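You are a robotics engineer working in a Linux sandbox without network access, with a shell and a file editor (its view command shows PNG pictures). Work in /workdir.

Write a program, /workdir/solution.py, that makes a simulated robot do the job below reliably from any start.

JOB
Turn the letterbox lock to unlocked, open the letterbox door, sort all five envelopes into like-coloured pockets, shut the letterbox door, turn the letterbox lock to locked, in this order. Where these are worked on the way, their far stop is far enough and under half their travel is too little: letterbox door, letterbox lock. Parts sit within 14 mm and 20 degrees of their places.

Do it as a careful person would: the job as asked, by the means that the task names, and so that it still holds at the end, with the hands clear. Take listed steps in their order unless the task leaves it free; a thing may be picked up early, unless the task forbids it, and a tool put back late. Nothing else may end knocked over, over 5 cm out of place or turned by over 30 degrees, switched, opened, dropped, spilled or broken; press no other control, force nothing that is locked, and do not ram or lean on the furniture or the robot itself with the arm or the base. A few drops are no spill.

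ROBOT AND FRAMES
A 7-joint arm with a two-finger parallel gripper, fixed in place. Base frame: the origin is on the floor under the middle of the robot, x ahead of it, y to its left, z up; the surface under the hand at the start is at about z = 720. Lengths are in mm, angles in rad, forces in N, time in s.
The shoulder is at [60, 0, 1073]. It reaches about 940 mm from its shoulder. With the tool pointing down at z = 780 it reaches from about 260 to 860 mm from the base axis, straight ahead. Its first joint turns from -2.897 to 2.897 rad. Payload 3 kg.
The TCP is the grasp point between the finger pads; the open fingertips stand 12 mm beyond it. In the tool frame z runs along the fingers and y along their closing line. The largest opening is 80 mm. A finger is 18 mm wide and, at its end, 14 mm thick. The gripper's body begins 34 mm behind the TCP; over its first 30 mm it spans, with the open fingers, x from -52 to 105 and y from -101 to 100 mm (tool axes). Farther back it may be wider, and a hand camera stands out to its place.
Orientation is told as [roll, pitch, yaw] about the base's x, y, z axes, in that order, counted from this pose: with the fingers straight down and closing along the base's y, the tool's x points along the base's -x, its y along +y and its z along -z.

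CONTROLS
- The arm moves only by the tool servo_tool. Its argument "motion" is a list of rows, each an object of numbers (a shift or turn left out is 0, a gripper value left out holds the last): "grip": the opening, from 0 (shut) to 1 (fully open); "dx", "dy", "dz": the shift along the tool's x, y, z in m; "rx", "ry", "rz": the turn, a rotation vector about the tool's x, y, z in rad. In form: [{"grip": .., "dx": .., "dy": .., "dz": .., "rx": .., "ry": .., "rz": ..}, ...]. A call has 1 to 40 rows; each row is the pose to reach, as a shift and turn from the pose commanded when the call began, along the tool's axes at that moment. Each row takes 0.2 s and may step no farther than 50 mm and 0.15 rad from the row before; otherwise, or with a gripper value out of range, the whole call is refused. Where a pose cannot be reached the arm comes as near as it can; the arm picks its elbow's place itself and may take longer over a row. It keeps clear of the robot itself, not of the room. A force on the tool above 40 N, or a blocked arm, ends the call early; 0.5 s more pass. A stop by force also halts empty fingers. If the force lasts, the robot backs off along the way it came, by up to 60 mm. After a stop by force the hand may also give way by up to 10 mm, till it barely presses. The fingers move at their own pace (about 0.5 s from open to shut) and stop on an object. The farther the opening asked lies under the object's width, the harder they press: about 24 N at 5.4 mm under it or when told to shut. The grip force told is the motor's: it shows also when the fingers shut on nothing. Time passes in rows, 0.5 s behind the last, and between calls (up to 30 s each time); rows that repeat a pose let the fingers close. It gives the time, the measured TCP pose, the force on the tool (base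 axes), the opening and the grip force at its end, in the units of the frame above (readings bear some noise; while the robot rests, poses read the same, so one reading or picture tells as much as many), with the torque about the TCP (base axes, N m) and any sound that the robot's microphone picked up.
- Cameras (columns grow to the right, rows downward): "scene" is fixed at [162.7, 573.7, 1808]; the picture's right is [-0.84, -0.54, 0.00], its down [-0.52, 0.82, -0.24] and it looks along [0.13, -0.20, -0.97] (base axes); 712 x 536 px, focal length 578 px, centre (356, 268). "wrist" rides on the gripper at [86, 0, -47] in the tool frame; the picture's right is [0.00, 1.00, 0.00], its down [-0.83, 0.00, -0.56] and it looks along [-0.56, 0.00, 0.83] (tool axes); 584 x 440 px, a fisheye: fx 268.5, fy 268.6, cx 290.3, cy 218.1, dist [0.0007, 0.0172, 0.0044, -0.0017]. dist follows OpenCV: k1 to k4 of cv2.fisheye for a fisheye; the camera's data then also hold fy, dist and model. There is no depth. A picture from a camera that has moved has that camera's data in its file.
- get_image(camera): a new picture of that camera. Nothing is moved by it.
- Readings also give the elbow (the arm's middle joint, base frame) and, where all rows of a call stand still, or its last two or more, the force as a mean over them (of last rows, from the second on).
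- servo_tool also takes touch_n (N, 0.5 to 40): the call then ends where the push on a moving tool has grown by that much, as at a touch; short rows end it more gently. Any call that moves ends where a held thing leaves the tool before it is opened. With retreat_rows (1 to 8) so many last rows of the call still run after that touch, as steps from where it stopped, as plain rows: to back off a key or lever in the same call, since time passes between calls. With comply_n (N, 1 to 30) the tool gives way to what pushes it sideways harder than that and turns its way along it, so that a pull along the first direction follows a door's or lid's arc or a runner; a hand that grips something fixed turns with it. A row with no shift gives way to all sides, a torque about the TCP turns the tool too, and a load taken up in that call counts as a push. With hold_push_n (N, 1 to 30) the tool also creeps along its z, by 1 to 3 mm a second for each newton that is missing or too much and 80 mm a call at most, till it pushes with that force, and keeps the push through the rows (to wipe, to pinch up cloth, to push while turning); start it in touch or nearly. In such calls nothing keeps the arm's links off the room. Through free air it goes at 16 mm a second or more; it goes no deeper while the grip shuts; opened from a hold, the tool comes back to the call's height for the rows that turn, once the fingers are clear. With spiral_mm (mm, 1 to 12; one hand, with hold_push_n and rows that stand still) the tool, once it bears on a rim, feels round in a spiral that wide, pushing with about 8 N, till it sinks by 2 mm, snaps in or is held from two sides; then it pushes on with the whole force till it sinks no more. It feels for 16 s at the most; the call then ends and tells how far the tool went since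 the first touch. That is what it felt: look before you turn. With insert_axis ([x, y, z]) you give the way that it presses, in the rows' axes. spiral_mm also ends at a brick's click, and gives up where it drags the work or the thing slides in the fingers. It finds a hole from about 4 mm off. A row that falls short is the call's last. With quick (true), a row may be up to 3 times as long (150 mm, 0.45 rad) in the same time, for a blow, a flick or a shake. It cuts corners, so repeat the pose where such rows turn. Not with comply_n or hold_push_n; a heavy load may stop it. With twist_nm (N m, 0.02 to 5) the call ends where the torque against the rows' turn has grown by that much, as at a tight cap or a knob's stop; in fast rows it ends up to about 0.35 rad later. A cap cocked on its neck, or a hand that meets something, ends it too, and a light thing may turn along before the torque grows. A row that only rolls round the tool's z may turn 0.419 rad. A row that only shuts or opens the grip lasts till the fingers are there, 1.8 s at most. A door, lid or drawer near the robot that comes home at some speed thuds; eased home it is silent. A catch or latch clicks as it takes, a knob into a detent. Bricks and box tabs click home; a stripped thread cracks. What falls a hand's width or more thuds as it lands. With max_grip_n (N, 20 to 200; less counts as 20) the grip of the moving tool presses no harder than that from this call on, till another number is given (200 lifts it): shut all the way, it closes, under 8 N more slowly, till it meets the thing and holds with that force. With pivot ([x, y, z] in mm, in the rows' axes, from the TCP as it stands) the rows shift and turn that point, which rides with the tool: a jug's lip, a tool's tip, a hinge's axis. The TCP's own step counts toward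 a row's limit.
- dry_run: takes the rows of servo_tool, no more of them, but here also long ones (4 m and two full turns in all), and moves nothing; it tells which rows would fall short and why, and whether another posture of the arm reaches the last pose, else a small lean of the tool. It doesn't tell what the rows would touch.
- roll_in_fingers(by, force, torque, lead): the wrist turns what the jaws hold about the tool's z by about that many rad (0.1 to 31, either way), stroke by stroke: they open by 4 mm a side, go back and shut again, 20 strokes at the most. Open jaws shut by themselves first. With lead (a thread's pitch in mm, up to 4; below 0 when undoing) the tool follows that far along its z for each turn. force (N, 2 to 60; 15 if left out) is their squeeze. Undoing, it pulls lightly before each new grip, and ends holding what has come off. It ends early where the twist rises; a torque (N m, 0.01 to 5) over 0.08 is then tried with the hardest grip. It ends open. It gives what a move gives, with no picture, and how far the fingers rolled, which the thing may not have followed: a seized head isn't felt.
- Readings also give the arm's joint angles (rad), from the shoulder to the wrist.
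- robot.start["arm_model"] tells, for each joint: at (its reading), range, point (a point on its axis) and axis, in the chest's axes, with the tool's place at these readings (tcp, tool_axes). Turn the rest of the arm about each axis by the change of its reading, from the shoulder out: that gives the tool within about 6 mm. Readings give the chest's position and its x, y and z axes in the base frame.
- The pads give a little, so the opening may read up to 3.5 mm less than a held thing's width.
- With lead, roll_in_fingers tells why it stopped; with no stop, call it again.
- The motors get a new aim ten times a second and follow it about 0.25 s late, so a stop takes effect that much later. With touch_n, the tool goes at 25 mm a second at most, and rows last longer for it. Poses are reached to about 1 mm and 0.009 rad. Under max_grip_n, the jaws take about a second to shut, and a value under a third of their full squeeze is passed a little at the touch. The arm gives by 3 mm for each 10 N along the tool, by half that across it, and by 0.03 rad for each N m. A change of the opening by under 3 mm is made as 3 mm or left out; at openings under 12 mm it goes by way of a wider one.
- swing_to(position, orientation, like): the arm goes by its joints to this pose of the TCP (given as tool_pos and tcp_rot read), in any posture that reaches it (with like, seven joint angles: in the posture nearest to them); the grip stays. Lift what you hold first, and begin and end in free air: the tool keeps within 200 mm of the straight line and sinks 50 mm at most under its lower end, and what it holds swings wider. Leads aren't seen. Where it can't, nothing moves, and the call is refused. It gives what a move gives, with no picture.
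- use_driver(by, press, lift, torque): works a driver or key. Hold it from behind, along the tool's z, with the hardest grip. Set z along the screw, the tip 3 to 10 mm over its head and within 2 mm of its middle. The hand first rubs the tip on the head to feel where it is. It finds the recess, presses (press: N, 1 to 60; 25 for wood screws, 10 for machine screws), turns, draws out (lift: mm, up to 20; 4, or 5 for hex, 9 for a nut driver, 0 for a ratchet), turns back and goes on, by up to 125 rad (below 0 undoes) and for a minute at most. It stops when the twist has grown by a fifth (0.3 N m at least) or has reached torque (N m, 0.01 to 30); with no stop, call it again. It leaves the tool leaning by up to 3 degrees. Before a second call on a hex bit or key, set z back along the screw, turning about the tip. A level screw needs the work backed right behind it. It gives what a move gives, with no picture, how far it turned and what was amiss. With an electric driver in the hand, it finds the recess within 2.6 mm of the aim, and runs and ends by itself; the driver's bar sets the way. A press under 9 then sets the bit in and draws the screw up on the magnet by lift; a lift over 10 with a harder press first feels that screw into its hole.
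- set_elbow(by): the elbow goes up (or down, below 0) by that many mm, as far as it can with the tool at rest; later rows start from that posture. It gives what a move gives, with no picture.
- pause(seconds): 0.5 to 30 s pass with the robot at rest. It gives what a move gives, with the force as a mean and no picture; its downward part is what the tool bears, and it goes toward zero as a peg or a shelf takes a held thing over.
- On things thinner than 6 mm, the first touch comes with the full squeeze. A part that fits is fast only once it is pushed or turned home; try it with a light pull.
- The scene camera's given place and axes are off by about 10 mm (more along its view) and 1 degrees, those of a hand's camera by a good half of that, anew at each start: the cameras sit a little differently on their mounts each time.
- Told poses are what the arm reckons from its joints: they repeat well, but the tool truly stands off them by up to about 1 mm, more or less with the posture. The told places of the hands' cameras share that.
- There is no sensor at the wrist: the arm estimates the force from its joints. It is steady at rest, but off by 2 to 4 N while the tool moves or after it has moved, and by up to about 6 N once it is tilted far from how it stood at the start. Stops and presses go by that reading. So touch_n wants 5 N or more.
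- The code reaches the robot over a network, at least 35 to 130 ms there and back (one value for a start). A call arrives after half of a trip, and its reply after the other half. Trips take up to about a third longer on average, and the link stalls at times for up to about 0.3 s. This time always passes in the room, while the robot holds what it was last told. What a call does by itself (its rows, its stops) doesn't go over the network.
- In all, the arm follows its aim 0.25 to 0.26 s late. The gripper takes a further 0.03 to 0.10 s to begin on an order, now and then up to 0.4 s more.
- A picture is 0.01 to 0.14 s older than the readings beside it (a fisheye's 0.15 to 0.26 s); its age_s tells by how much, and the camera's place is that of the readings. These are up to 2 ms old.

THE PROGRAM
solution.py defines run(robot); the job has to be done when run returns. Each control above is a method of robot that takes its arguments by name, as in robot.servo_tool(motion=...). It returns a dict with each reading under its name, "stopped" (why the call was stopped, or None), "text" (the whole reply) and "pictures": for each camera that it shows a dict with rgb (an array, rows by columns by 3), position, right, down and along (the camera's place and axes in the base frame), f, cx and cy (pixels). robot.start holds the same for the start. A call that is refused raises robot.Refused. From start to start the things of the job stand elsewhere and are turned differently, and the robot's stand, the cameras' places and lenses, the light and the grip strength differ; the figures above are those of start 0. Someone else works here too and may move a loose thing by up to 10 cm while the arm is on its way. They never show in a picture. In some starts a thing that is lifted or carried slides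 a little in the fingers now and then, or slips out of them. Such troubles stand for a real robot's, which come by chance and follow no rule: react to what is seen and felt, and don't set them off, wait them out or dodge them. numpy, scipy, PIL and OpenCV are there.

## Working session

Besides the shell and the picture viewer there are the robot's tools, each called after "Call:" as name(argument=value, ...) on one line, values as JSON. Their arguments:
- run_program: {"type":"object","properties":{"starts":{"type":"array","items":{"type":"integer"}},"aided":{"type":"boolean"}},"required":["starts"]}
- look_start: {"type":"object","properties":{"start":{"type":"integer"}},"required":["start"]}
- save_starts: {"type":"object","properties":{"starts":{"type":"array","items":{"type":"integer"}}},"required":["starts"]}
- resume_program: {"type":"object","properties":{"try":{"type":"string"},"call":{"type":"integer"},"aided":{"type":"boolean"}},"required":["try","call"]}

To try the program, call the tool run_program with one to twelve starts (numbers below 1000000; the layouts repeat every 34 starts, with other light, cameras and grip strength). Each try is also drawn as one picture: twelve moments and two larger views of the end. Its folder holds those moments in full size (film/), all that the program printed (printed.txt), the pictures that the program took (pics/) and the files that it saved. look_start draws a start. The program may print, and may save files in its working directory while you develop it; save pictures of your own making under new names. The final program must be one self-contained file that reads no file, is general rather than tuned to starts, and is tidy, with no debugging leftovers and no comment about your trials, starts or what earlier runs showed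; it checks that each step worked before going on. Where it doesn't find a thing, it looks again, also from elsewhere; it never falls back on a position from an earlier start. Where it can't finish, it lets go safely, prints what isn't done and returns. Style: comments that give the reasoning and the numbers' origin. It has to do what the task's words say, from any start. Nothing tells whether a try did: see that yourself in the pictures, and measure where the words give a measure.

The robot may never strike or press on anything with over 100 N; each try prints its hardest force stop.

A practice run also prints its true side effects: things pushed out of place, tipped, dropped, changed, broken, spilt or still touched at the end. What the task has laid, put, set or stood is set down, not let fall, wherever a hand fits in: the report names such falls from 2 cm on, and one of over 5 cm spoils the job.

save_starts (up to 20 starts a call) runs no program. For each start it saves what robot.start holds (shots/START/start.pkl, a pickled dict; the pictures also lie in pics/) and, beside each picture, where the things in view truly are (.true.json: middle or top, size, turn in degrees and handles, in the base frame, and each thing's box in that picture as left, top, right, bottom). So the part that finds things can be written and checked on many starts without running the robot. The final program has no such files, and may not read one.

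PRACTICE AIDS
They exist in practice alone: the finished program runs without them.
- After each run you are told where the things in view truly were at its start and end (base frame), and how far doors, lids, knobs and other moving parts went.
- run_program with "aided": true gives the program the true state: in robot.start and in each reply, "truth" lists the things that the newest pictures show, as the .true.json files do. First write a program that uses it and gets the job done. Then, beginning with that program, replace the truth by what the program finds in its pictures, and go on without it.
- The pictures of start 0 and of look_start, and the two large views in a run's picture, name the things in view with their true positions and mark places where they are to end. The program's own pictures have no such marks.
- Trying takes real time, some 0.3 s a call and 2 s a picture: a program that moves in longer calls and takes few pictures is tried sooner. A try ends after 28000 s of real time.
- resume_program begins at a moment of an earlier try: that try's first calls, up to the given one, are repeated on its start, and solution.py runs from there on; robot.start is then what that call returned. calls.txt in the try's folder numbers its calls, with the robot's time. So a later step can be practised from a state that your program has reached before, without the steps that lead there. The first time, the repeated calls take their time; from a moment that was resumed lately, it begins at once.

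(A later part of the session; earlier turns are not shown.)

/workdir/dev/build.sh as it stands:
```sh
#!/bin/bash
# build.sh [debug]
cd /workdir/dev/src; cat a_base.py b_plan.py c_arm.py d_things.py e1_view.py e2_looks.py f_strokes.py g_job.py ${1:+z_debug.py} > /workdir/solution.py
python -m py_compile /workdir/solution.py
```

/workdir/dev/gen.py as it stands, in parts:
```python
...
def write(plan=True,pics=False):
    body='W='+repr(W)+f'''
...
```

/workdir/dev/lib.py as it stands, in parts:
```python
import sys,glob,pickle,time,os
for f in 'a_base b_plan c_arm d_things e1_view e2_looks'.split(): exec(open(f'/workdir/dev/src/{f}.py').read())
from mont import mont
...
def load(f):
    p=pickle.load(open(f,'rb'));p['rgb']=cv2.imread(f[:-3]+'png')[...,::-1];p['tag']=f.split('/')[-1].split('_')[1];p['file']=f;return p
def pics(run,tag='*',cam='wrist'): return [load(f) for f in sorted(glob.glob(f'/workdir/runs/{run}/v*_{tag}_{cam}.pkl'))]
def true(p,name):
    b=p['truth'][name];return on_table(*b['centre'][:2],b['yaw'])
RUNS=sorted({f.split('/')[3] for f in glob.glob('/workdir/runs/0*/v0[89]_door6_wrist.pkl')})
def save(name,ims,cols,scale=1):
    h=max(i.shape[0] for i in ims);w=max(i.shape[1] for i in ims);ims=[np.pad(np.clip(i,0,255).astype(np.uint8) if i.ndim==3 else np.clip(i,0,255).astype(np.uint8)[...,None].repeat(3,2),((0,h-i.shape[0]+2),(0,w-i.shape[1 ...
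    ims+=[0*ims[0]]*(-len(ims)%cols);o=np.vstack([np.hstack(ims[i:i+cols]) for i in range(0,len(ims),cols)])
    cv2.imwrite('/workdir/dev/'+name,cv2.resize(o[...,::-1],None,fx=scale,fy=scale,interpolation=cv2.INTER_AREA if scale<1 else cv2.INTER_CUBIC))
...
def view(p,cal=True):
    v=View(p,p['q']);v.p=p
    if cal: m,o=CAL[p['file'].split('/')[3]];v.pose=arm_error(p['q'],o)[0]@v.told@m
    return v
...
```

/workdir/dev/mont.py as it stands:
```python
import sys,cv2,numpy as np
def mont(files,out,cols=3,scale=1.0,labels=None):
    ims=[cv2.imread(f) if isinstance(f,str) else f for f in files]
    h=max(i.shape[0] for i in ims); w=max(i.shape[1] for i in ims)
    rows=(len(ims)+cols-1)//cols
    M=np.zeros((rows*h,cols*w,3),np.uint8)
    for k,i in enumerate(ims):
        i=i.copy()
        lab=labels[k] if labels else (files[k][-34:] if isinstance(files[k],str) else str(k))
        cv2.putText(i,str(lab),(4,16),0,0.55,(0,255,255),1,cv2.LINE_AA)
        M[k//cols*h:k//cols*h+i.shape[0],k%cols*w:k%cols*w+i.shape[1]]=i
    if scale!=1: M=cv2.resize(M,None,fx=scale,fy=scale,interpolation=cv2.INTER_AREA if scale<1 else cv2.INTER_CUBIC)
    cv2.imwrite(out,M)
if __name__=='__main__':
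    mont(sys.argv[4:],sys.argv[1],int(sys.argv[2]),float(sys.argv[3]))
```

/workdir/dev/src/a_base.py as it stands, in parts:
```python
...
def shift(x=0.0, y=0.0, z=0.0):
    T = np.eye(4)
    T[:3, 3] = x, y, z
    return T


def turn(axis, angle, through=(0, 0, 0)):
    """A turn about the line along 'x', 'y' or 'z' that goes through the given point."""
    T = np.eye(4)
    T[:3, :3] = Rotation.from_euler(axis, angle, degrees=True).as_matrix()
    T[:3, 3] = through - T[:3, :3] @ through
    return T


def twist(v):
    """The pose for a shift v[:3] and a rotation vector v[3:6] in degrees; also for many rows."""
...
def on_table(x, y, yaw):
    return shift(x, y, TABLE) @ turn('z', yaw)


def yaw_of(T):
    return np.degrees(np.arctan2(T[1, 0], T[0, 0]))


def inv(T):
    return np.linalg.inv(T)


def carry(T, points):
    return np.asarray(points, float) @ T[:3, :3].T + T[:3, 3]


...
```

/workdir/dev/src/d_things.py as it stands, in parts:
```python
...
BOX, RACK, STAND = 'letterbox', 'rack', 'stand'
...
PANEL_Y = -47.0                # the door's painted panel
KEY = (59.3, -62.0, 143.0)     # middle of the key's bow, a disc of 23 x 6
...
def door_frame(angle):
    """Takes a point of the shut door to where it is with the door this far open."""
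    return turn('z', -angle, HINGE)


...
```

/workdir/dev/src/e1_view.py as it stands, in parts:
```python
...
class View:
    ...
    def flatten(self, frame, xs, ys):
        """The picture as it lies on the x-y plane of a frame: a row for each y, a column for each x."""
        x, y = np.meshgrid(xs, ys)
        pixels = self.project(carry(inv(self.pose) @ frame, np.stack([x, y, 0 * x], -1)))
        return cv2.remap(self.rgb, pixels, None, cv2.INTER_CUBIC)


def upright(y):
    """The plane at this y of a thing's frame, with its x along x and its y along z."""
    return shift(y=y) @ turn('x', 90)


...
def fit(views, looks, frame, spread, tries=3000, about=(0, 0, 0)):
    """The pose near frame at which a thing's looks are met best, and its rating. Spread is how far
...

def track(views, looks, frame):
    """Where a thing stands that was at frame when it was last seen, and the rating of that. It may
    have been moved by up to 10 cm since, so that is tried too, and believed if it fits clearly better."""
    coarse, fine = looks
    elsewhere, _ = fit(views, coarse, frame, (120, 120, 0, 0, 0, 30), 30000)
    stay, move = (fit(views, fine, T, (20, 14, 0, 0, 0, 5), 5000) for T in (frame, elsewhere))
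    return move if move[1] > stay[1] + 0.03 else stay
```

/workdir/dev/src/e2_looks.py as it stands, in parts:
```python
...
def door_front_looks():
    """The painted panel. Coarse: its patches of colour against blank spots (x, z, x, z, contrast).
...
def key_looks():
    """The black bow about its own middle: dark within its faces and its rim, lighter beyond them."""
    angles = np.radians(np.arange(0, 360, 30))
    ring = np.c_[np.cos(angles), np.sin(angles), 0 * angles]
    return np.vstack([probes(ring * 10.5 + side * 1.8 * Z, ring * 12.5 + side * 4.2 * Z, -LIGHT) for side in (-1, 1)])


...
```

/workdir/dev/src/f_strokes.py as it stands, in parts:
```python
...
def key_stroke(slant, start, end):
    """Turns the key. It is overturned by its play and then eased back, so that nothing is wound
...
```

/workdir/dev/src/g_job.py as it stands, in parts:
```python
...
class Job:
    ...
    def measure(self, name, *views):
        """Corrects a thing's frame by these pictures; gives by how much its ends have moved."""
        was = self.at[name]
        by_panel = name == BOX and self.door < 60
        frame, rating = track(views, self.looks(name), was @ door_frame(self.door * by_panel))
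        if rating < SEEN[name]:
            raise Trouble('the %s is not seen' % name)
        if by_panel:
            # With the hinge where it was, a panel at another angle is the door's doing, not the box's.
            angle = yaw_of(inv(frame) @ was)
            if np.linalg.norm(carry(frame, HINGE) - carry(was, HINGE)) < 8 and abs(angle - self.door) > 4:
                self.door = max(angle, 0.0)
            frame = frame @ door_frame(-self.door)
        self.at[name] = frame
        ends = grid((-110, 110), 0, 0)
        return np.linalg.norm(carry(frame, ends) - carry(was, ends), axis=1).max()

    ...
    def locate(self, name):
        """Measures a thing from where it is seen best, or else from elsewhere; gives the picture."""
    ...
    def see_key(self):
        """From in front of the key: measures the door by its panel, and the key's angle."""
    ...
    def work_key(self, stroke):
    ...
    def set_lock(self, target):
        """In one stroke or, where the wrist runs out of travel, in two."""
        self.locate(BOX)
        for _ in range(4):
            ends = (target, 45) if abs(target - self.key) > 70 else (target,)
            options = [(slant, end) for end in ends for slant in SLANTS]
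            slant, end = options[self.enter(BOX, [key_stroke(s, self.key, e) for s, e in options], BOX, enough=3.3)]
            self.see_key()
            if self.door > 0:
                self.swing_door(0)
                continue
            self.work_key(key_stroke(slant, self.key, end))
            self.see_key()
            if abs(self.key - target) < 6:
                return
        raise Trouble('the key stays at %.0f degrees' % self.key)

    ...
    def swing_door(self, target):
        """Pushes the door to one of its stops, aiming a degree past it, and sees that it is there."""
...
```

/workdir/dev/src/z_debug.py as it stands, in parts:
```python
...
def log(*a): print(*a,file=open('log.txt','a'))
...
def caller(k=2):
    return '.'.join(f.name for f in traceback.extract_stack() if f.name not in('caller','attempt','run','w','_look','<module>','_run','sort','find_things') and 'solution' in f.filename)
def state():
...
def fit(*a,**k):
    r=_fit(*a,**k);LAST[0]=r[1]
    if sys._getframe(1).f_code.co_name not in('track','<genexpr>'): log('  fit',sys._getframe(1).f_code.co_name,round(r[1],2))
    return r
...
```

View /workdir/runs/031_start22/film.png

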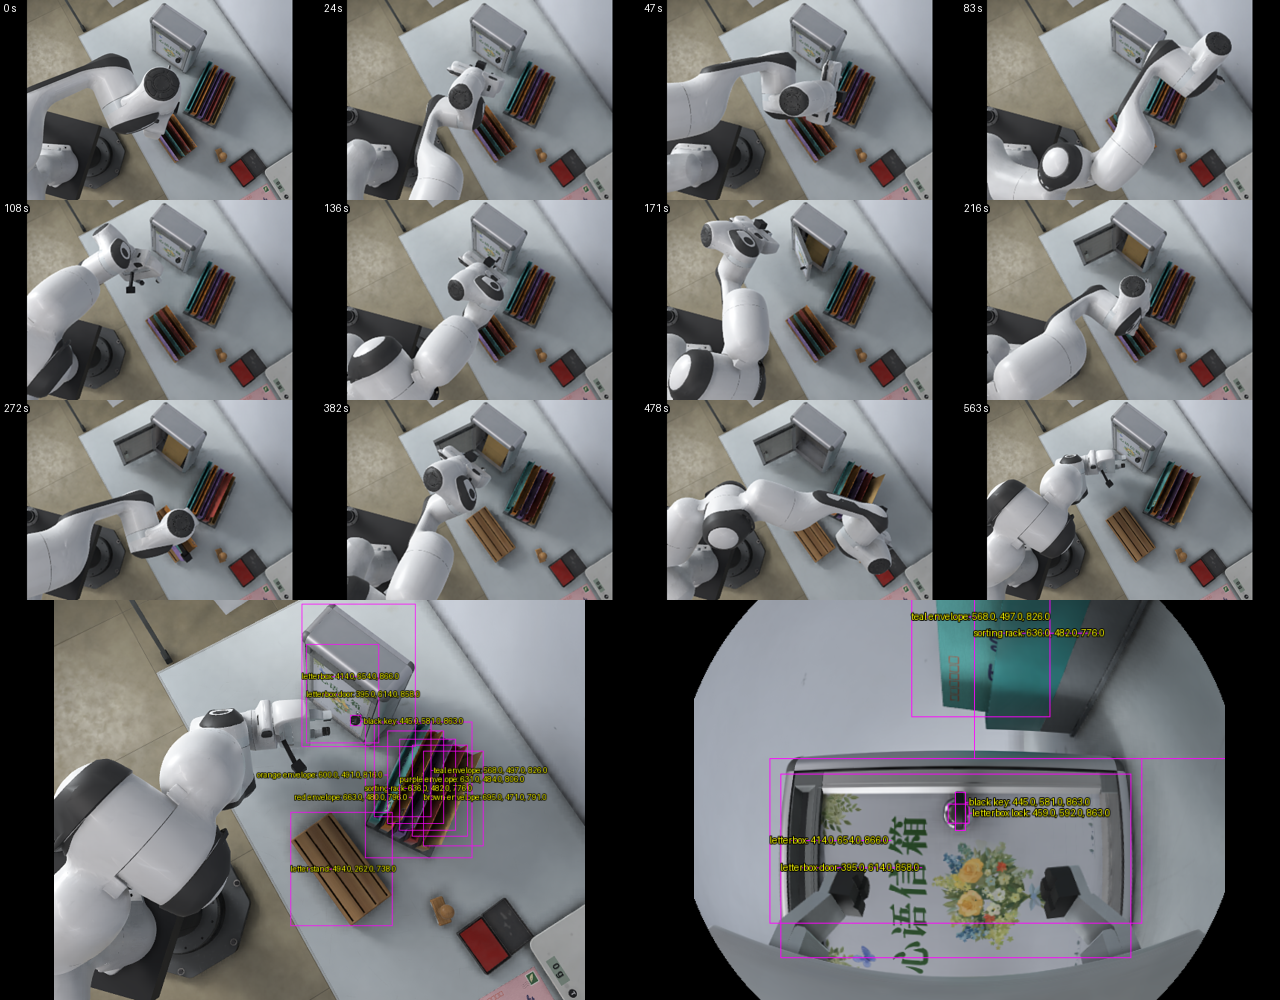

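```bash
cd /workdir/dev; python - <<'E'
s=open('lib.py').read()
s=s.replace("e1_view e2_looks'","e1_view e2_looks f_strokes g_job'")
s=s.replace("    if cal: m,o","    if 'pose' in p: v.pose=p['pose'];return v\n    if cal: m,o")
open('lib.py','w').write(s)
E
cat > y6.py <<'E'
exec(open('lib.py').read())
def err(T,F): D=inv(T)@F;k=carry(D,KEY)-KEY;return f'{k[0]:5.1f}{k[1]:5.1f}{yaw_of(D):5.1f}'
c,f=door_front_looks();ff=f[2*len(c):]
sets=[('031_start22',pics('031_start22','*seekey'))]+[(r,pics(r,'key')+pics(r,'pull')+pics(r,'pulled')) for r in RUNS[:5]]
for r,ps in sets:
  for p in ps:
    T=true(p,'letterbox')@door_frame(p['truth']['letterbox door']['now']);v=view(p);o=''
    for L,sp,n,ab in((f,(20,14,0,0,0,5),5000,(0,0,0)),(f,(20,14,0,0,0,5),5000,(0,PANEL_Y,0)),(f,(4,4,0,0,0,2),3000,(0,PANEL_Y,0)),(ff,(4,4,0,0,0,2),3000,(0,PANEL_Y,0))):
        F,q=fit([v],L,T@twist((1,1,0,0,0,.5)),sp,n,ab);o+=f' |{err(T,F)} {q:.2f}'
    print(r[4:],p['tag'][-8:],o)
E
python y6.py
```

```text
start22 k-seekey  | -1.6 -1.8 -1.3 0.66 | -1.8 -2.2 -1.5 0.66 | -1.7 -2.0 -1.4 0.66 | -1.8 -1.7 -1.5 0.56
start22 k-seekey  | -0.0  0.9  0.6 0.77 | -0.0  0.9  0.6 0.77 |  0.0  0.8  0.6 0.77 | -0.0  0.9  0.6 0.84
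start22 r-seekey  | -0.7 -0.1  0.4 0.82 | -0.7 -0.0  0.4 0.82 | -0.7 -0.0  0.4 0.82 | -0.7  0.0  0.4 0.86
start22 r-seekey  | -0.2 -1.6 -0.4 0.64 | -0.3 -1.4 -0.4 0.64 | -0.3 -1.4 -0.4 0.64 | -0.3 -1.5 -0.4 0.65
start22 k-seekey  | -0.8 -0.6  0.1 0.81 | -0.8 -0.4  0.2 0.81 | -0.8 -0.5  0.1 0.81 | -0.8 -0.6  0.1 0.86
start22 k-seekey  | -1.9 -2.2 -1.4 0.64 | -1.9 -2.2 -1.3 0.64 | -1.9 -2.3 -1.4 0.64 | -2.0 -2.3 -1.4 0.56
start15 key  |  0.1 -0.4 -0.1 0.72 | -0.0 -0.6 -0.2 0.72 | -0.0 -0.5 -0.2 0.72 |  0.0 -0.5 -0.2 0.66
start15 key  | -0.9 -1.1 -0.5 0.75 | -0.9 -1.1 -0.4 0.75 | -0.9 -1.1 -0.4 0.75 | -0.9 -1.1 -0.5 0.82
start15 pull  | -0.4 -1.4 -0.5 0.76 | -0.4 -1.4 -0.5 0.76 | -0.3 -1.3 -0.4 0.76 | -0.3 -1.0 -0.3 0.82
start15 pulled  |  0.1 -2.5 -0.8 0.56 |  0.0 -2.7 -0.8 0.56 |  0.0 -2.7 -0.8 0.56 |  0.0 -2.7 -0.8 0.53
start16 key  | -1.7 -0.7  0.5 0.69 | -1.7 -0.8  0.4 0.69 | -1.7 -0.8  0.4 0.69 | -1.8 -0.8  0.4 0.62
start16 key  | -2.3 -1.5 -0.0 0.72 | -2.3 -1.4  0.0 0.72 | -2.3 -1.4  0.0 0.72 | -2.4 -1.5 -0.0 0.78
start16 pull  | -1.1 -1.2  0.3 0.73 | -1.2 -1.3  0.2 0.73 | -1.2 -1.3  0.2 0.73 | -1.2 -1.4  0.2 0.78
start16 pulled  |  0.1 -2.6 -0.3 0.58 | -0.0 -2.6 -0.3 0.58 |  0.0 -2.6 -0.3 0.58 |  0.2 -2.6 -0.3 0.53
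start17 key  | -0.4  1.3  0.1 0.67 | -0.4  1.2  0.1 0.67 | -0.4  1.3  0.2 0.67 | -0.5  1.3  0.1 0.59
start17 key  | -0.6  0.6 -0.4 0.77 | -0.6  0.5 -0.5 0.77 | -0.7  0.5 -0.5 0.77 | -0.6  0.5 -0.5 0.83
start17 pull  |  0.2  0.7 -0.1 0.77 |  0.2  0.7 -0.1 0.77 |  0.2  0.7 -0.1 0.77 |  0.3  0.6 -0.1 0.83
start17 pulled  |  0.0  0.2 -0.4 0.73 |  0.0  0.2 -0.4 0.73 |  0.0  0.1 -0.4 0.73 | -0.5  0.1 -0.6 0.69
start18 key  |  0.7  2.0  0.2 0.66 |  0.7  1.9  0.2 0.66 |  0.6  1.9  0.2 0.66 |  0.6  1.9  0.2 0.60
start18 key  |  1.5  0.5 -0.3 0.73 |  1.5  0.6 -0.3 0.73 |  1.5  0.6 -0.3 0.73 |  1.5  0.7 -0.3 0.78
start18 key  |  0.7  0.6 -0.3 0.77 |  0.8  0.7 -0.2 0.77 |  0.7  0.6 -0.2 0.77 |  0.6  0.8 -0.2 0.73
start18 pull  |  1.9  1.2 -0.2 0.73 |  1.9  1.2 -0.1 0.73 |  1.9  1.2 -0.2 0.73 |  1.9  1.2 -0.2 0.79
start18 pulled  |  0.2  0.5 -0.9 0.61 |  0.2  0.4 -0.9 0.61 |  0.1  0.5 -0.9 0.61 |  0.1  0.3 -0.9 0.57
start19 key  |  1.3 -0.0  0.1 0.71 |  1.2 -0.0  0.1 0.71 |  1.2 -0.1  0.1 0.71 |  1.2 -0.1  0.1 0.61
start19 key  |  1.1 -0.2  0.0 0.75 |  1.0 -0.3 -0.0 0.75 |  1.1 -0.3 -0.0 0.75 |  1.1 -0.2  0.0 0.82
start19 pull  |  1.7  0.2  0.2 0.76 |  1.7  0.2  0.2 0.76 |  1.7  0.3  0.2 0.76 |  1.7  0.2  0.2 0.82
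start19 pulled  |  1.2  0.2 -0.4 0.71 |  1.2  0.2 -0.4 0.71 |  1.2  0.3 -0.4 0.71 |  1.0 -0.2 -0.6 0.65
```

```bash
cd /workdir/dev; cat > y6.py <<'E'
exec(open('lib.py').read())
c,f=door_front_looks();ff=f[2*len(c):]
ps=pics('031_start22','*seekey');ims=[]
for p in (ps[0],ps[1],ps[5]):
    T=true(p,'letterbox')@door_frame(p['truth']['letterbox door']['now']);v=view(p)
    F,q=fit([v],key_looks(),T@shift(*KEY)@turn('y',45),(5,0,5,0,70,0));print((inv(T)@F)[:3,3]-KEY,q,'cam',(inv(T)@v.pose)[:3,3])
    F,q=fit([v],ff,T,(4,4,4,2,2,2),20000,(0,PANEL_Y,143));D=inv(T)@F;print('  6dof',carry(D,KEY)-KEY,Rotation.from_matrix(D[:3,:3]).as_rotvec(degrees=True),q)
    xs,zs=np.arange(-105,105,.4),np.arange(215,30,-.4);im=np.clip(v.flatten(T@upright(PANEL_Y),xs,zs)*1.3,0,255).astype(np.uint8).copy()
    for s in ff[:,:3]: cv2.circle(im,(int(round((s[0]+105)/.4)),int(round((215-s[2])/.4))),2,(255,0,0),-1)
    ims.append(im)
save('m1.png',ims,3)
E
python y6.py
```

```text
[-0.5  0.  -2.3] 0.8359115719795227 cam [  32.1 -216.6  140.3]
  6dof [-0.4  0.6 -1.6] [-0.1  0.   0.8] 0.6865756511688232
[-0.3  0.  -0.8] 0.8061664700508118 cam [  57.3 -212.3  163.4]
  6dof [-0.2  0.9 -0.1] [-0.   0.1  0.5] 0.8444047570228577
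[-0.4  0.  -2.1] 0.8299918174743652 cam [  38.4 -210.8  141.3]
  6dof [-0.5  0.6 -1.6] [-0.1  0.   1. ] 0.6753095984458923
```

View /workdir/dev/m1.png

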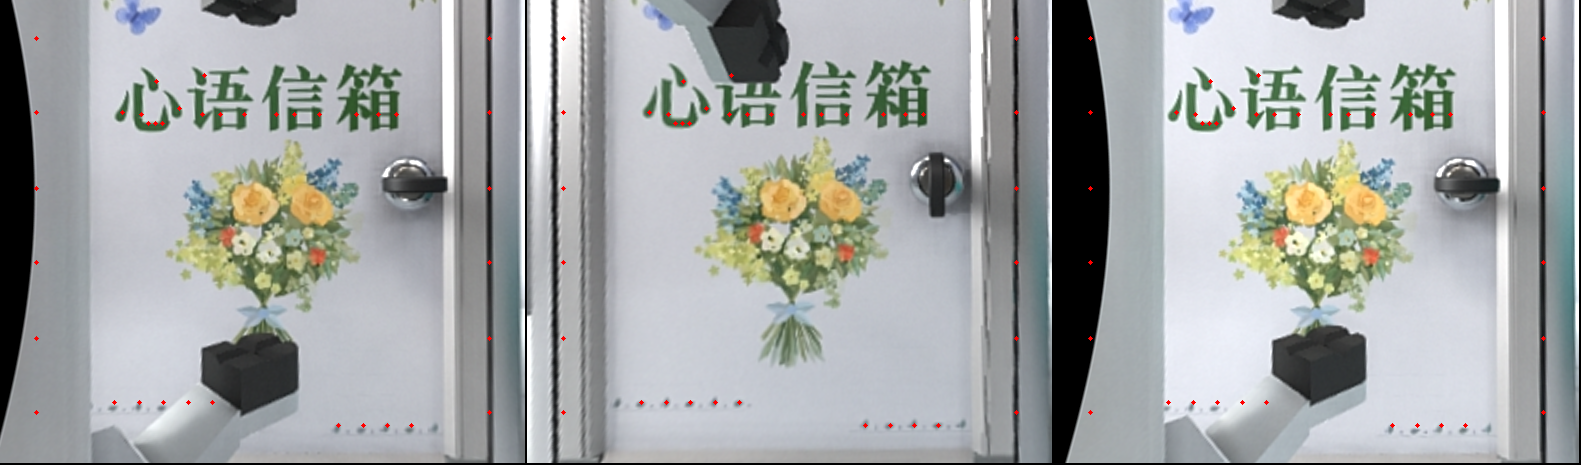

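```bash
cd /workdir/dev; python - <<'E'
s=open('src/e1_view.py').read()
a=s.index('def track(')
s=s[:a]+'''def track(views, looks, frame, rise=0):
    """Where a thing stands that was at frame when it was last seen, and the rating of that. It may
    have been moved by up to 10 cm since, so that is tried too, and believed if it fits clearly better.
    With rise, its height is fitted too, which takes up the arm's own error in this posture."""
    coarse, fine = looks
    frame = on_table(*frame[:2, 3], yaw_of(frame))
    elsewhere, _ = fit(views, coarse, frame, (120, 120, 0, 0, 0, 30), 30000)
    near = (fit(views, fine, T, (20, 14, 0, 0, 0, 5), 5000)[0] for T in (frame, elsewhere))
    stay, move = (fit(views, fine, T, (5, 5, rise, 0, 0, 3)) for T in near)
    return move if move[1] > stay[1] + 0.03 else stay
'''
open('src/e1_view.py','w').write(s)
s=open('src/g_job.py').read()
s=s.replace("was @ door_frame(self.door * by_panel))","was @ door_frame(self.door * by_panel), 3 * (name == BOX))")
s=s.replace('''        self.locate(BOX)
        for _ in range(4):
            ends =''','''        for _ in range(5):
            self.locate(BOX)
            if abs(self.key - target) < 6:
                return
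            if self.door > 0:
                self.swing_door(0)
            ends =''')
s=s.replace('''            self.see_key()
            if self.door > 0:
                self.swing_door(0)
                continue
            self.work_key(key_stroke(slant, self.key, end))
            self.see_key()
            if abs(self.key - target) < 6:
                return
''','''            self.see_key()
            self.work_key(key_stroke(slant, self.key, end))
            self.see_key()
''')
open('src/g_job.py','w').write(s)
s=open('src/z_debug.py').read()
s=s.replace("'<module>',","'<module>','<lambda>',").replace("('track','<genexpr>')","('track','<genexpr>','<listcomp>')")
open('src/z_debug.py','w').write(s)
E
./build.sh debug
cat > rep.py <<'E'
"""compact report of run folders"""
import sys,glob,re,numpy as np
for d in sorted(sum((glob.glob(f'/workdir/runs/{a}*') for a in sys.argv[1:]),[])):
    try: L=open(d+'/log.txt').read().split('\n')
    except OSError: print(d,'no log');continue
    def nums(l): return [float(x) for x in re.findall(r'-?\d+\.?\d*',l)]
    o=d.split('/')[-1]
    for n in('letterbox','rack','stand'):
        M=[nums(l) for l in L if l.startswith('  measure '+n)];E=np.array([m[2:6] for m in M if len(m)==7])
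        if M: o+=f' |{n[:3]} q{min(m[0] for m in M):.2f} mv{max(m[1] for m in M[1:] or M):.0f}'+(f' e{np.abs(E).max(0).round(1).tolist()}'.replace(' ','').replace('e',' e') if len(E) else '')
    for k in('see_key','take_card','in_pocket','swing_door'):
        q=[nums(l)[0] for l in L if l.startswith('  fit '+k)]
        if q: o+=f' {k[-4:]}{min(q):.2f}'
    o+=' keys '+' '.join(l.split()[-1] for l in L if l.startswith('  see_key'))
    print(o)
    print('    ',*[re.sub(r'\s+',' ',l.strip())[:130] for l in L if l.startswith(('  calibrate','END'))],*[re.sub(r'\s+',' ',l[17:]) for l in L if l.startswith('  see_letter True')][-1:],sep=' | ')
    for l in L:
        if l.startswith(('TROUBLE','STOP','REFUSED','SOUND')): print('    ',l[:170])
E
```

```text
(no output)
```

Call:
run_program(starts=[23,24,25,26,27,28], aided=true)

```text
start 23: the program ran to its end; ended at 577 s after 345 calls; force stops 0; side effects: none; picture: runs/032_start23/film.png
truly, at the start (base frame, mm): letterbox door middle [376.0, 677.0, 858.0], turned to 0.0 degrees (shut 0.0, open 112.0); sorting rack middle [658.0, 499.0, 776.0], turned -162.0 degrees; red envelope middle [409.0, 354.0, 781.0], turned -44.0 degrees; purple envelope middle [364.0, 309.0, 781.0], turned -44.0 degrees; orange envelope middle [431.0, 377.0, 781.0], turned -44.0 degrees; teal envelope middle [387.0, 332.0, 781.0], turned -44.0 degrees; letter stand middle [395.0, 341.0, 738.0], turned -44.0 degrees
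truly, at the end (base frame, mm): letterbox lock middle [427.0, 635.0, 863.0], turned to 0.9 degrees (shut 0.0, open 90.0); letterbox door middle [375.0, 678.0, 858.0], turned to 0.1 degrees (shut 0.0, open 112.0); sorting rack middle [658.0, 499.0, 776.0], turned -162.0 degrees; brown envelope middle [308.0, 308.0, 721.0], turned -26.0 degrees; red envelope middle [655.0, 516.0, 796.0], turned -162.0 degrees; purple envelope middle [664.0, 486.0, 806.0], turned -162.0 degrees; orange envelope middle [676.0, 456.0, 816.0], turned -162.0 degrees; teal envelope middle [431.0, 300.0, 721.0], turned -105.0 degrees; black key middle [411.0, 629.0, 863.0], turned 45.0 degrees; letterbox middle [406.0, 709.0, 866.0], turned -45.0 degrees
truly, parts that move: letterbox door turns from 0 (shut) to 112 (open) degrees: 0 at the start, 0 to 112 on the way, 0.1 at the end; letterbox lock turns from 0 (shut) to 90 (open) degrees: 0 at the start, 0 to 88.9 on the way, 0.9 at the end
TROUBLE take_card.confirm measure the stand is not seen 0.1
TROUBLE take_card.confirm measure the stand is not seen 0.09
TROUBLE take_card.confirm measure the stand is not seen 0.09
TROUBLE take_card.confirm measure the stand is not seen 0.09
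Not done: sort the teal envelope (the stand is not seen).
TROUBLE steepen_grip.confirm measure the stand is not seen 0.16
TROUBLE steepen_grip.confirm measure the stand is not seen 0.16
TROUBLE steepen_grip.confirm measure the stand is not seen 0.16
TROUBLE steepen_grip.confirm measure the stand is not seen 0.16
Not done: sort the brown envelope (the stand is not seen).

start 24: the program ran to its end; ended at 770 s after 440 calls; force stops 0; side effects: none; picture: runs/032_start24/film.png
truly, at the start (base frame, mm): letterbox door middle [348.0, 637.0, 858.0], turned to 0.0 degrees (shut 0.0, open 112.0); sorting rack middle [624.0, 420.0, 776.0], turned -88.0 degrees; red envelope middle [476.0, 224.0, 781.0], turned -65.0 degrees; purple envelope middle [418.0, 197.0, 781.0], turned -65.0 degrees; orange envelope middle [505.0, 238.0, 781.0], turned -65.0 degrees; teal envelope middle [447.0, 210.0, 781.0], turned -65.0 degrees
truly, at the end (base frame, mm): letterbox lock middle [395.0, 592.0, 863.0], turned to 0.7 degrees (shut 0.0, open 90.0); letterbox door middle [349.0, 641.0, 858.0], turned to 0.1 degrees (shut 0.0, open 112.0); sorting rack middle [624.0, 420.0, 776.0], turned -88.0 degrees; brown envelope middle [564.0, 421.0, 791.0], turned 92.0 degrees; red envelope middle [598.0, 420.0, 796.0], turned -88.0 degrees; purple envelope middle [630.0, 421.0, 806.0], turned -88.0 degrees; orange envelope middle [662.0, 423.0, 816.0], turned -88.0 degrees; teal envelope middle [694.0, 423.0, 826.0], turned -88.0 degrees; black key middle [370.0, 578.0, 859.0], turned 52.0 degrees; letterbox middle [384.0, 668.0, 866.0], turned -52.0 degrees
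truly, parts that move: letterbox door turns from 0 (shut) to 112 (open) degrees: 0 at the start, 0 to 112 on the way, 0.1 at the end; letterbox lock turns from 0 (shut) to 90 (open) degrees: 0 at the start, 0 to 88.2 on the way, 0.7 at the end
TROUBLE set_lock see_key the key is not seen in its place 0.6
TROUBLE set_lock see_key the key is not seen in its place 0.6
TROUBLE set_lock see_key the key is not seen in its place 0.56
TROUBLE set_lock see_key the key is not seen in its place 0.46
Not done: lock the letterbox (the key is not seen in its place).
Not begun: nothing.

start 25: the program ran to its end; ended at 701 s after 406 calls; force stops 0; side effects: post stand tipped; picture: runs/032_start25/film.png
truly, at the start (base frame, mm): letterbox door middle [467.0, 564.0, 858.0], turned to 0.0 degrees (shut 0.0, open 112.0); sorting rack middle [679.0, 372.0, 776.0], turned -166.0 degrees; red envelope middle [536.0, 158.0, 781.0], turned -56.0 degrees; purple envelope middle [483.0, 123.0, 781.0], turned -56.0 degrees; orange envelope middle [563.0, 176.0, 781.0], turned -56.0 degrees; teal envelope middle [509.0, 140.0, 781.0], turned -56.0 degrees; black key middle [512.0, 526.0, 863.0], turned 59.0 degrees; letterbox middle [490.0, 602.0, 866.0], turned -31.0 degrees; letter stand middle [520.0, 147.0, 738.0], turned -56.0 degrees
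truly, at the end (base frame, mm): letterbox lock middle [527.0, 536.0, 863.0], turned to 1.7 degrees (shut 0.0, open 90.0); letterbox door middle [466.0, 564.0, 858.0], turned to 0.2 degrees (shut 0.0, open 112.0); sorting rack middle [679.0, 372.0, 776.0], turned -166.0 degrees; brown envelope middle [461.0, 186.0, 780.0], turned -36.0 degrees; red envelope middle [670.0, 387.0, 796.0], turned -166.0 degrees; purple envelope middle [687.0, 359.0, 806.0], turned -166.0 degrees; orange envelope middle [692.0, 336.0, 817.0], turned -166.0 degrees; teal envelope middle [660.0, 450.0, 850.0], turned -166.0 degrees; black key middle [508.0, 517.0, 862.0], turned 65.0 degrees; letterbox middle [489.0, 602.0, 866.0], turned -31.0 degrees; letter stand middle [672.0, 405.0, 843.0], turned -166.0 degrees
truly, parts that move: letterbox door turns from 0 (shut) to 112 (open) degrees: 0 at the start, 0 to 112 on the way, 0.2 at the end; letterbox lock turns from 0 (shut) to 90 (open) degrees: 0 at the start, 0 to 88.6 on the way, 1.7 at the end
TROUBLE  place the arm stopped short: out of reach 0.13
TROUBLE  place it does not go into its pocket 0.22
TROUBLE  place it does not go into its pocket 0.21
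TROUBLE in_pocket.locate measure the rack is not seen 0.25
TROUBLE in_pocket.locate measure the rack is not seen 0.19
TROUBLE take_card.confirm measure the stand is not seen 0.16
TROUBLE take_card.confirm measure the stand is not seen 0.16
TROUBLE take_card.confirm measure the stand is not seen 0.15
TROUBLE take_card.confirm measure the stand is not seen 0.15
Not done: sort the teal envelope (the stand is not seen).
TROUBLE  take_letter the arm stopped short: stopped in row 13: the arm was blocked (hand on something outside); the commanded pose is now the measured one 0.82
TROUBLE steepen_grip.confirm measure the stand is not seen 0.14
TROUBLE steepen_grip.confirm measure the stand is not seen 0.14
TROUBLE steepen_grip.confirm measure the stand is not seen 0.15
Not done: sort the brown envelope (the stand is not seen).

start 26: the program ran to its end; ended at 579 s after 344 calls; force stops 0; side effects: letter on the floor; picture: runs/032_start26/film.png
truly, at the start (base frame, mm): letterbox door middle [368.0, 686.0, 858.0], turned to 0.0 degrees (shut 0.0, open 112.0); sorting rack middle [651.0, 493.0, 776.0], turned 130.0 degrees; red envelope middle [585.0, 274.0, 781.0], turned -48.0 degrees; purple envelope middle [538.0, 231.0, 781.0], turned -48.0 degrees; orange envelope middle [609.0, 296.0, 781.0], turned -48.0 degrees; teal envelope middle [561.0, 252.0, 781.0], turned -48.0 degrees; black key middle [381.0, 628.0, 863.0], turned 20.0 degrees; letterbox middle [410.0, 702.0, 866.0], turned -70.0 degrees
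truly, at the end (base frame, mm): letterbox lock middle [397.0, 628.0, 863.0], turned to 1.8 degrees (shut 0.0, open 90.0); letterbox door middle [367.0, 689.0, 858.0], turned to 0.2 degrees (shut 0.0, open 112.0); sorting rack middle [651.0, 493.0, 776.0], turned 130.0 degrees; red envelope middle [663.0, 506.0, 796.0], turned -50.0 degrees; purple envelope middle [555.0, 248.0, 807.0], turned -48.0 degrees; orange envelope middle [614.0, 464.0, 816.0], turned -50.0 degrees; teal envelope middle [562.0, 254.0, 781.0], turned -48.0 degrees; black key middle [379.0, 630.0, 863.0], turned 20.0 degrees; letterbox middle [410.0, 704.0, 866.0], turned -70.0 degrees
truly, parts that move: letterbox door turns from 0 (shut) to 112 (open) degrees: 0 at the start, 0 to 112 on the way, 0.2 at the end; letterbox lock turns from 0 (shut) to 90 (open) degrees: 0 at the start, 0 to 87.8 on the way, 1.8 at the end
TROUBLE  take_card it slipped out of the fingers 0.68
TROUBLE  take_card it slipped out of the fingers 0.7
TROUBLE take_card.confirm measure the stand is not seen 0.22
TROUBLE take_card.confirm measure the stand is not seen 0.24
TROUBLE take_card.confirm measure the stand is not seen 0.22
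Not done: sort the purple envelope (the stand is not seen).
TROUBLE  take_card it is not seen in its slot 0.21
TROUBLE take_card.confirm measure the stand is not seen 0.35
TROUBLE take_card.confirm measure the stand is not seen 0.35
TROUBLE take_card.confirm measure the stand is not seen 0.35
Not done: sort the teal envelope (the stand is not seen).
TROUBLE  steepen_grip it slipped out of the fingers 0.74
TROUBLE  sort it is not seen in its pocket 0.09
TROUBLE  sort it is not seen in its pocket 0.11
TROUBLE  sort it is not seen in its pocket 0.07
Not done: sort the brown envelope (it is not seen in its pocket).

start 27: the program ran to its end; ended at 597 s after 357 calls; force stops 0; side effects: none; picture: runs/032_start27/film.png
truly, at the start (base frame, mm): letterbox lock middle [379.0, 621.0, 863.0], turned to 0.0 degrees (shut 0.0, open 90.0); letterbox door middle [347.0, 680.0, 858.0], turned to 0.0 degrees (shut 0.0, open 112.0); sorting rack middle [605.0, 452.0, 776.0], turned 98.0 degrees; red envelope middle [454.0, 233.0, 781.0], turned -57.0 degrees; purple envelope middle [401.0, 199.0, 781.0], turned -57.0 degrees; orange envelope middle [481.0, 251.0, 781.0], turned -57.0 degrees; teal envelope middle [427.0, 216.0, 781.0], turned -57.0 degrees; letter stand middle [438.0, 223.0, 738.0], turned -57.0 degrees
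truly, at the end (base frame, mm): letterbox lock middle [378.0, 620.0, 863.0], turned to 2.0 degrees (shut 0.0, open 90.0); letterbox door middle [346.0, 680.0, 858.0], turned to 0.2 degrees (shut 0.0, open 112.0); sorting rack middle [605.0, 452.0, 776.0], turned 98.0 degrees; brown envelope middle [664.0, 458.0, 791.0], turned 98.0 degrees; red envelope middle [631.0, 458.0, 796.0], turned -82.0 degrees; purple envelope middle [599.0, 453.0, 806.0], turned -82.0 degrees; orange envelope middle [568.0, 447.0, 816.0], turned -82.0 degrees; teal envelope middle [536.0, 440.0, 826.0], turned 98.0 degrees; black key middle [350.0, 618.0, 862.0], turned 20.0 degrees; letterbox middle [388.0, 696.0, 866.0], turned -68.0 degrees
truly, parts that move: letterbox lock turns from 0 (shut) to 90 (open) degrees: 0 at the start, 0 to 87.9 on the way, 2 at the end; letterbox door turns from 0 (shut) to 112 (open) degrees: 0 at the start, 0 to 112 on the way, 0.2 at the end; letter scale tare button slides from 0 (shut) to 2 (open) mm: -0 at the start, -0 to -0 on the way, -0 at the end

start 28: the program ran to its end; ended at 698 s after 394 calls; force stops 0; side effects: none; picture: runs/032_start28/film.png
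truly, at the start (base frame, mm): letterbox door middle [392.0, 500.0, 858.0], turned to 0.0 degrees (shut 0.0, open 112.0); sorting rack middle [680.0, 371.0, 776.0], turned 142.0 degrees; brown envelope middle [437.0, 529.0, 832.0], turned -138.0 degrees; red envelope middle [493.0, 196.0, 781.0], turned -63.0 degrees; purple envelope middle [436.0, 167.0, 781.0], turned -63.0 degrees; orange envelope middle [522.0, 211.0, 781.0], turned -63.0 degrees; teal envelope middle [465.0, 182.0, 781.0], turned -63.0 degrees; black key middle [425.0, 450.0, 863.0], turned 42.0 degrees; letterbox middle [426.0, 530.0, 866.0], turned -48.0 degrees
truly, at the end (base frame, mm): letterbox lock middle [439.0, 459.0, 863.0], turned to 0.0 degrees (shut 0.0, open 90.0); letterbox door middle [389.0, 504.0, 858.0], turned to 0.2 degrees (shut 0.0, open 112.0); sorting rack middle [680.0, 371.0, 776.0], turned 142.0 degrees; brown envelope middle [709.0, 410.0, 791.0], turned -38.0 degrees; red envelope middle [689.0, 387.0, 796.0], turned 142.0 degrees; purple envelope middle [669.0, 361.0, 806.0], turned 142.0 degrees; orange envelope middle [650.0, 336.0, 816.0], turned 142.0 degrees; teal envelope middle [631.0, 310.0, 826.0], turned 142.0 degrees; black key middle [414.0, 448.0, 862.0], turned 42.0 degrees; letterbox middle [423.0, 534.0, 866.0], turned -48.0 degrees; letter stand middle [474.0, 187.0, 738.0], turned -63.0 degrees
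truly, parts that move: letterbox door turns from 0 (shut) to 112 (open) degrees: 0 at the start, 0 to 112 on the way, 0.2 at the end; letterbox lock turns from 0 (shut) to 90 (open) degrees: 0 at the start, 0 to 89.6 on the way, 0 at the end
```

```bash
cd /workdir/dev; python rep.py 032 | grep -v TROUBLE; for s in 23 25 26; do echo == $s; grep -E 'stand|take_?card|TROUBLE|STOP|SOUND' ../runs/032_start$s/log.txt | sed 's/box\[.*//; s/door 112.0//' | cut -c1-110 | awk '/TROUBLE/{n++} n<4' | tr '\n' '|' | sed 's/|  /|/g'; echo; done
```

```text
032_start23 |let q0.63 mv6 e[1.2,3.0,2.3,1.0] |rac q0.55 mv2 e[0.5,0.5,0.0,0.2] |sta q0.39 mv4 e[2.7,1.2,0.0,0.2] _key0.78 card0.68 cket0.94 door0.60 keys -0.1 89.5 89.3 89.5 88.5 1.2
     | calibrate err[ 1.3 0.6 -0.7] -0.2 mount[-3.3 -4.8 3.9] offs[ 0. 0.1 -0.2 0.2 0.4 0.3 0. ] | END t577 op80.1 box[406.0, 709.0, 866.0] -45.0 0 door 0.1 lock 0.9 cpu 64 |  corner[ 2.4 -92. 224.4] err[-1.5 -1.4 1.3] tilt 109 lean 17.7 slew 31.4
032_start24 |let q0.62 mv6 e[1.6,2.4,1.0,1.9] |rac q0.42 mv4 e[1.2,1.9,0.0,1.8] |sta q0.43 mv3 e[2.6,1.4,0.0,0.5] _key0.46 card0.67 cket0.86 door0.63 keys 0.5 89.9 86.8 88.9 89.0 9.2 12.6 8.2 11.5 21.1
     | calibrate err[ 0.1 0.4 -0.3] -0.3 mount[-5.1 -2.7 -0.8] offs[ 0. -0.4 0.2 0.4 0.6 0. 0. ] | END t770 op80.1 box[384.0, 668.0, 866.0] -52.0 0 door 0.1 lock 0.7 cpu 64 |  corner[ 2.8 -94.3 225.7] err[-1.3 -2.1 0.1] tilt 109 lean 17.8 slew 29.9
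     STOP place.move.f stopped in row 10: the force on the tool changed by as much as was asked; the commanded pose now lie [0.1, 0.0, 3.1] [689.7, 422.2, 873.6]
032_start25 |let q0.64 mv2 e[2.2,1.3,1.5,1.2] |rac q0.37 mv2 e[3.5,0.5,0.0,1.1] |sta q0.46 mv3 e[2.4,2.6,0.0,0.2] _key0.83 card0.69 cket0.95 door0.47 keys -2.3 90.9 89.3 88.9 89.6 1.4
     | calibrate err[-1.5 0. -0.3] -0.1 mount[-2.6 2.6 15.6] offs[ 0. 0.3 -0.3 -0.1 -2.4 -0.2 0. ] | END t701 op80.1 box[489.0, 602.0, 866.0] -31.0 0 door 0.2 lock 1.7 cpu 63 |  corner[ -2.1 -89.3 224.4] err[ 0.6 0.6 -0.3] tilt 108 lean 17.1 slew 31.3
     STOP place.move.f stopped in row 13: the force on the tool changed by as much as was asked; the commanded pose now lie [2.4, -0.5, 0.5] [673.9, 340.6, 922.7]
     STOP place.move.f stopped in row 11: the force on the tool changed by as much as was asked; the commanded pose now lie [0.9, -1.5, -0.2] [673.3, 342.3, 921.9]
     STOP place.move.f stopped in row 9: the force on the tool changed by as much as was asked; the commanded pose now lies [-0.1, -0.8, 1.3] [690.9, 341.0, 873.8]
     STOP place.move.f stopped in row 10: the force on the tool changed by as much as was asked; the commanded pose now lie [2.2, 0.3, -0.1] [685.2, 339.9, 873.7]
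     STOP place.move.f stopped in row 10: the force on the tool changed by as much as was asked; the commanded pose now lie [1.7, -2.2, 3.0] [679.1, 338.6, 874.2]
     STOP place.move.f stopped in row 8: the force on the tool changed by as much as was asked; the commanded pose now lies [2.6, -0.7, 2.0] [690.4, 343.1, 876.5]
     STOP place.move.f stopped in row 10: the force on the tool changed by as much as was asked; the commanded pose now lie [1.3, 1.4, 1.5] [685.2, 339.7, 873.6]
     STOP take_letter.move.move.f stopped in row 13: the arm was blocked (hand on something outside); the commanded pose is now the me [0.0, 1.2, -4.3] [435.6, 532.2, 822.6]
032_start26 |let q0.63 mv4 e[2.1,1.6,1.1,1.5] |rac q0.61 mv2 e[3.0,0.5,0.0,0.4] |sta q0.37 mv4 e[3.8,1.8,0.0,0.6] _key0.75 card0.21 cket0.07 door0.45 keys 2.6 89.2 90.4 86.7 89.9 2.9
     | calibrate err[-1. -0.3 0.1] 0.4 mount[-4.5 1.3 -1.8] offs[ 0. -0.7 -0.6 0.1 0.3 -0.3 0. ] | END t579 op79.6 box[410.0, 704.0, 866.0] -70.0 0 door 0.2 lock 1.8 cpu 68 |  corner[ 1.7 -92.5 224.2] err[-0.8 -2.7 -0.9] tilt 108 lean 17.8 slew 30.4
     STOP take_card.move.f stopped in row 5: the held thing left the tool; the commanded pose is now the measured one [0.7, -0.1, 1.3] [590.9, 280.2, 866.8]
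     STOP take_card.move.f stopped in row 4: the held thing left the tool; the commanded pose is now the measured one [0.9, -0.6, -0.4] [546.7, 241.3, 922.5]
     STOP steepen_grip.travel.<genexpr>.swing.f the held thing left the tool; the commanded pose is now the measured one [-0.8, 0.4, 2.8] [76.1, 551.8, 1058.4]
032_start27 |let q0.59 mv5 e[2.0,2.6,3.0,1.4] |rac q0.50 mv2 e[3.2,2.1,0.0,0.6] |sta q0.46 mv4 e[3.7,3.1,0.0,0.6] _key0.70 card0.69 cket0.83 door0.39 keys -0.9 88.2 87.9 85.2 89.1 2.5
     | calibrate err[ 0.7 0.6 -1.9] -0.5 mount[-0.7 5.4 5.8] offs[ 0. 2.9 0.6 -0.5 -1.3 1.9 0. ] | END t597 op80.0 box[388.0, 696.0, 866.0] -68.0 0 door 0.2 lock 2.0 cpu 51 |  corner[ 0.9 -94.5 225.1] err[-2. -0.1 0.4] tilt 108 lean 17.7 slew 31.0
032_start28 |let q0.65 mv5 e[1.4,2.5,1.8,1.0] |rac q0.45 mv5 e[1.7,3.9,0.0,0.5] |sta q0.41 mv3 e[3.1,1.1,0.0,0.4] _key0.81 card0.71 cket0.75 door0.48 keys -1.7 90.7 89.3 94.4 91.0 1.7
     | calibrate err[-1.2 0.3 -0.7] -0.6 mount[-2.3 3.3 11. ] offs[ 0. -0.1 -0.2 -0.5 0.3 -0.8 0. ] | END t698 op79.9 box[423.0, 534.0, 866.0] -48.0 0 door 0.2 lock 0.0 cpu 76 |  corner[ -0.8 -90.9 223.8] err[0.6 0.4 0.1] tilt 109 lean 17.7 slew 32.0
== 23
  measure stand q0.39 moved 12.0 err[1.8 0.4 0. ] 0.0 door 0.0|enter take_card 0|look v19_takecard t218 op18.5 |measure stand q0.46 moved 0.9 err[1.9 0.9 0. ] -0.2 |fit take_card 0.79|enter take_card 0|look v22_takecard t263 op18.2 |measure stand q0.51 moved 1.7 err[-0.3 -1.2  0. ] 0.2 |fit take_card 0.7|enter take_card 0|look v25_takecard t307 op18.2 |measure stand q0.68 moved 3.9 err[2.7 1.  0. ] 0.0 |fit take_card 0.68|enter take_card 0|look v28_takecard t356 op17.9 |TROUBLE take_card.confirm measure the stand is not seen 0.1|enter take_card 0|look v29_takecard t362 op17.9 |TROUBLE take_card.confirm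 measure the stand is not seen 0.09|enter take_card 0|look v30_takecard t369 op17.9 |TROUBLE take_card.confirm measure the stand is not seen 0.09|enter take_card 0|look v31_takecard t375 op17.9 |
== 25
  measure stand q0.46 moved 20.4 err[-0.  -2.5  0. ] -0.0 door 0.0|enter take_card 0|look v19_takecard t237 op17.5 |measure stand q0.50 moved 3.2 err[-2.4 -0.4  0. ] -0.0 |fit take_card 0.69|enter take_card 0|look v22_takecard t285 op17.8 |measure stand q0.53 moved 2.8 err[ 0.6 -2.6  0. ] -0.1 |fit take_card 0.72|enter take_card 0|look v25_takecard t331 op18.2 |measure stand q0.68 moved 1.1 err[ 1.2 -1.2  0. ] 0.2 |fit take_card 0.75|TROUBLE  place the arm stopped short: out of reach 0.13|STOP place.move.f stopped in row 13: the force on the tool changed by as much as was asked; the commanded pose|STOP place.move.f stopped in row 11: the force on the tool changed by as much as was asked; the commanded pose|STOP place.move.f stopped in row 9: the force on the tool changed by as much as was asked; the commanded pose |TROUBLE  place it does not go into its pocket 0.22|STOP place.move.f stopped in row 10: the force on the tool changed by as much as was asked; the commanded pose|STOP place.move.f stopped in row 10: the force on the tool changed by as much as was asked; the commanded pose|STOP place.move.f stopped in row 8: the force on the tool changed by as much as was asked; the commanded pose |TROUBLE  place it does not go into its pocket 0.21|STOP place.move.f stopped in row 10: the force on the tool changed by as much as was asked; the commanded pose|
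== 26
  measure stand q0.51 moved 22.5 err[-1.2 -1.8  0. ] 0.5 door 0.0|enter take_card 1|look v19_takecard t235 op17.8 |measure stand q0.52 moved 3.2 err[0.1 0.4 0. ] 0.2 |fit take_card 0.68|STOP take_card.move.f stopped in row 5: the held thing left the tool; the commanded pose is now the measured o|TROUBLE  take_card it slipped out of the fingers 0.68|enter take_card 1|look v20_takecard t251 op18.0 |measure stand q0.53 moved 3.0 err[-1.6  0.8  0. ] -0.2 |fit take_card 0.72|enter take_card 1|look v23_takecard t293 op18.3 |measure stand q0.59 moved 2.9 err[ 0.2 -0.6  0. ] 0.2 |fit take_card 0.7|STOP take_card.move.f stopped in row 4: the held thing left the tool; the commanded pose is now the measured o|TROUBLE  take_card it slipped out of the fingers 0.7|enter take_card 1|look v24_takecard t308 op18.0 |TROUBLE take_card.confirm measure the stand is not seen 0.22|enter take_card 1|look v25_takecard t314 op18.0 |
```

```bash
cd /workdir/dev; cat > y7.py <<'E'
exec(open('lib.py').read())
ims=[]
for a in sys.argv[1:]:
    r,ns=a.split(':')
    for n in ns.split(','):
        p=load(glob.glob(f'/workdir/runs/{r}/v{int(n):02d}_*.pkl')[0]);im=p['rgb'].copy();cv2.putText(im,r[9:]+' '+n+' '+p['tag'][-22:],(5,20),0,.7,(255,255,0),2);ims.append(im)
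save('m1.png',ims,4,0.75)
E
python y7.py 032_start23:25,26,27,28 032_start25:25,26,27,28 032_start26:23,24,27,30; grep -E 'look|key' ../runs/032_start24/log.txt | tail -42 | grep -E 'look|work' | cut -c1-120 | head -12
```

```text
look v38_inpocket-locate t523 op80.1 box[380.0, 665.0, 866.0] -53.0 0 door 111.3 lock 88.2
look v39_swingdoor-locate t566 op80.1 box[380.0, 665.0, 866.0] -53.0 0 door 0.1 lock 88.2
look v40_setlock-locate t570 op80.1 box[380.0, 665.0, 866.0] -53.0 0 door 0.1 lock 88.2
look v41_setlock-seekey t581 op80.1 box[380.0, 665.0, 866.0] -53.0 0 door 0.1 lock 88.2
  work_key t601 op24.1 box[381.0, 665.0, 866.0] -53.0 0 door 0.1 lock 1.9
look v42_setlock-seekey t604 op79.5 box[381.0, 665.0, 866.0] -53.0 0 door 0.1 lock 1.9
look v43_setlock-locate t613 op79.5 box[381.0, 665.0, 866.0] -53.0 0 door 0.1 lock 2.0
look v44_setlock-seekey t623 op79.5 box[381.0, 665.0, 866.0] -53.0 0 door 0.1 lock 2.0
  work_key t639 op23.5 box[382.0, 666.0, 866.0] -53.0 0 door 0.1 lock 0.1
look v45_setlock-seekey t642 op79.8 box[382.0, 666.0, 866.0] -53.0 0 door 0.1 lock 0.1
look v46_setlock-locate t651 op79.8 box[382.0, 666.0, 866.0] -53.0 0 door 0.1 lock 0.1
look v47_setlock-seekey t659 op79.8 box[382.0, 666.0, 866.0] -53.0 0 door 0.1 lock 0.1
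```

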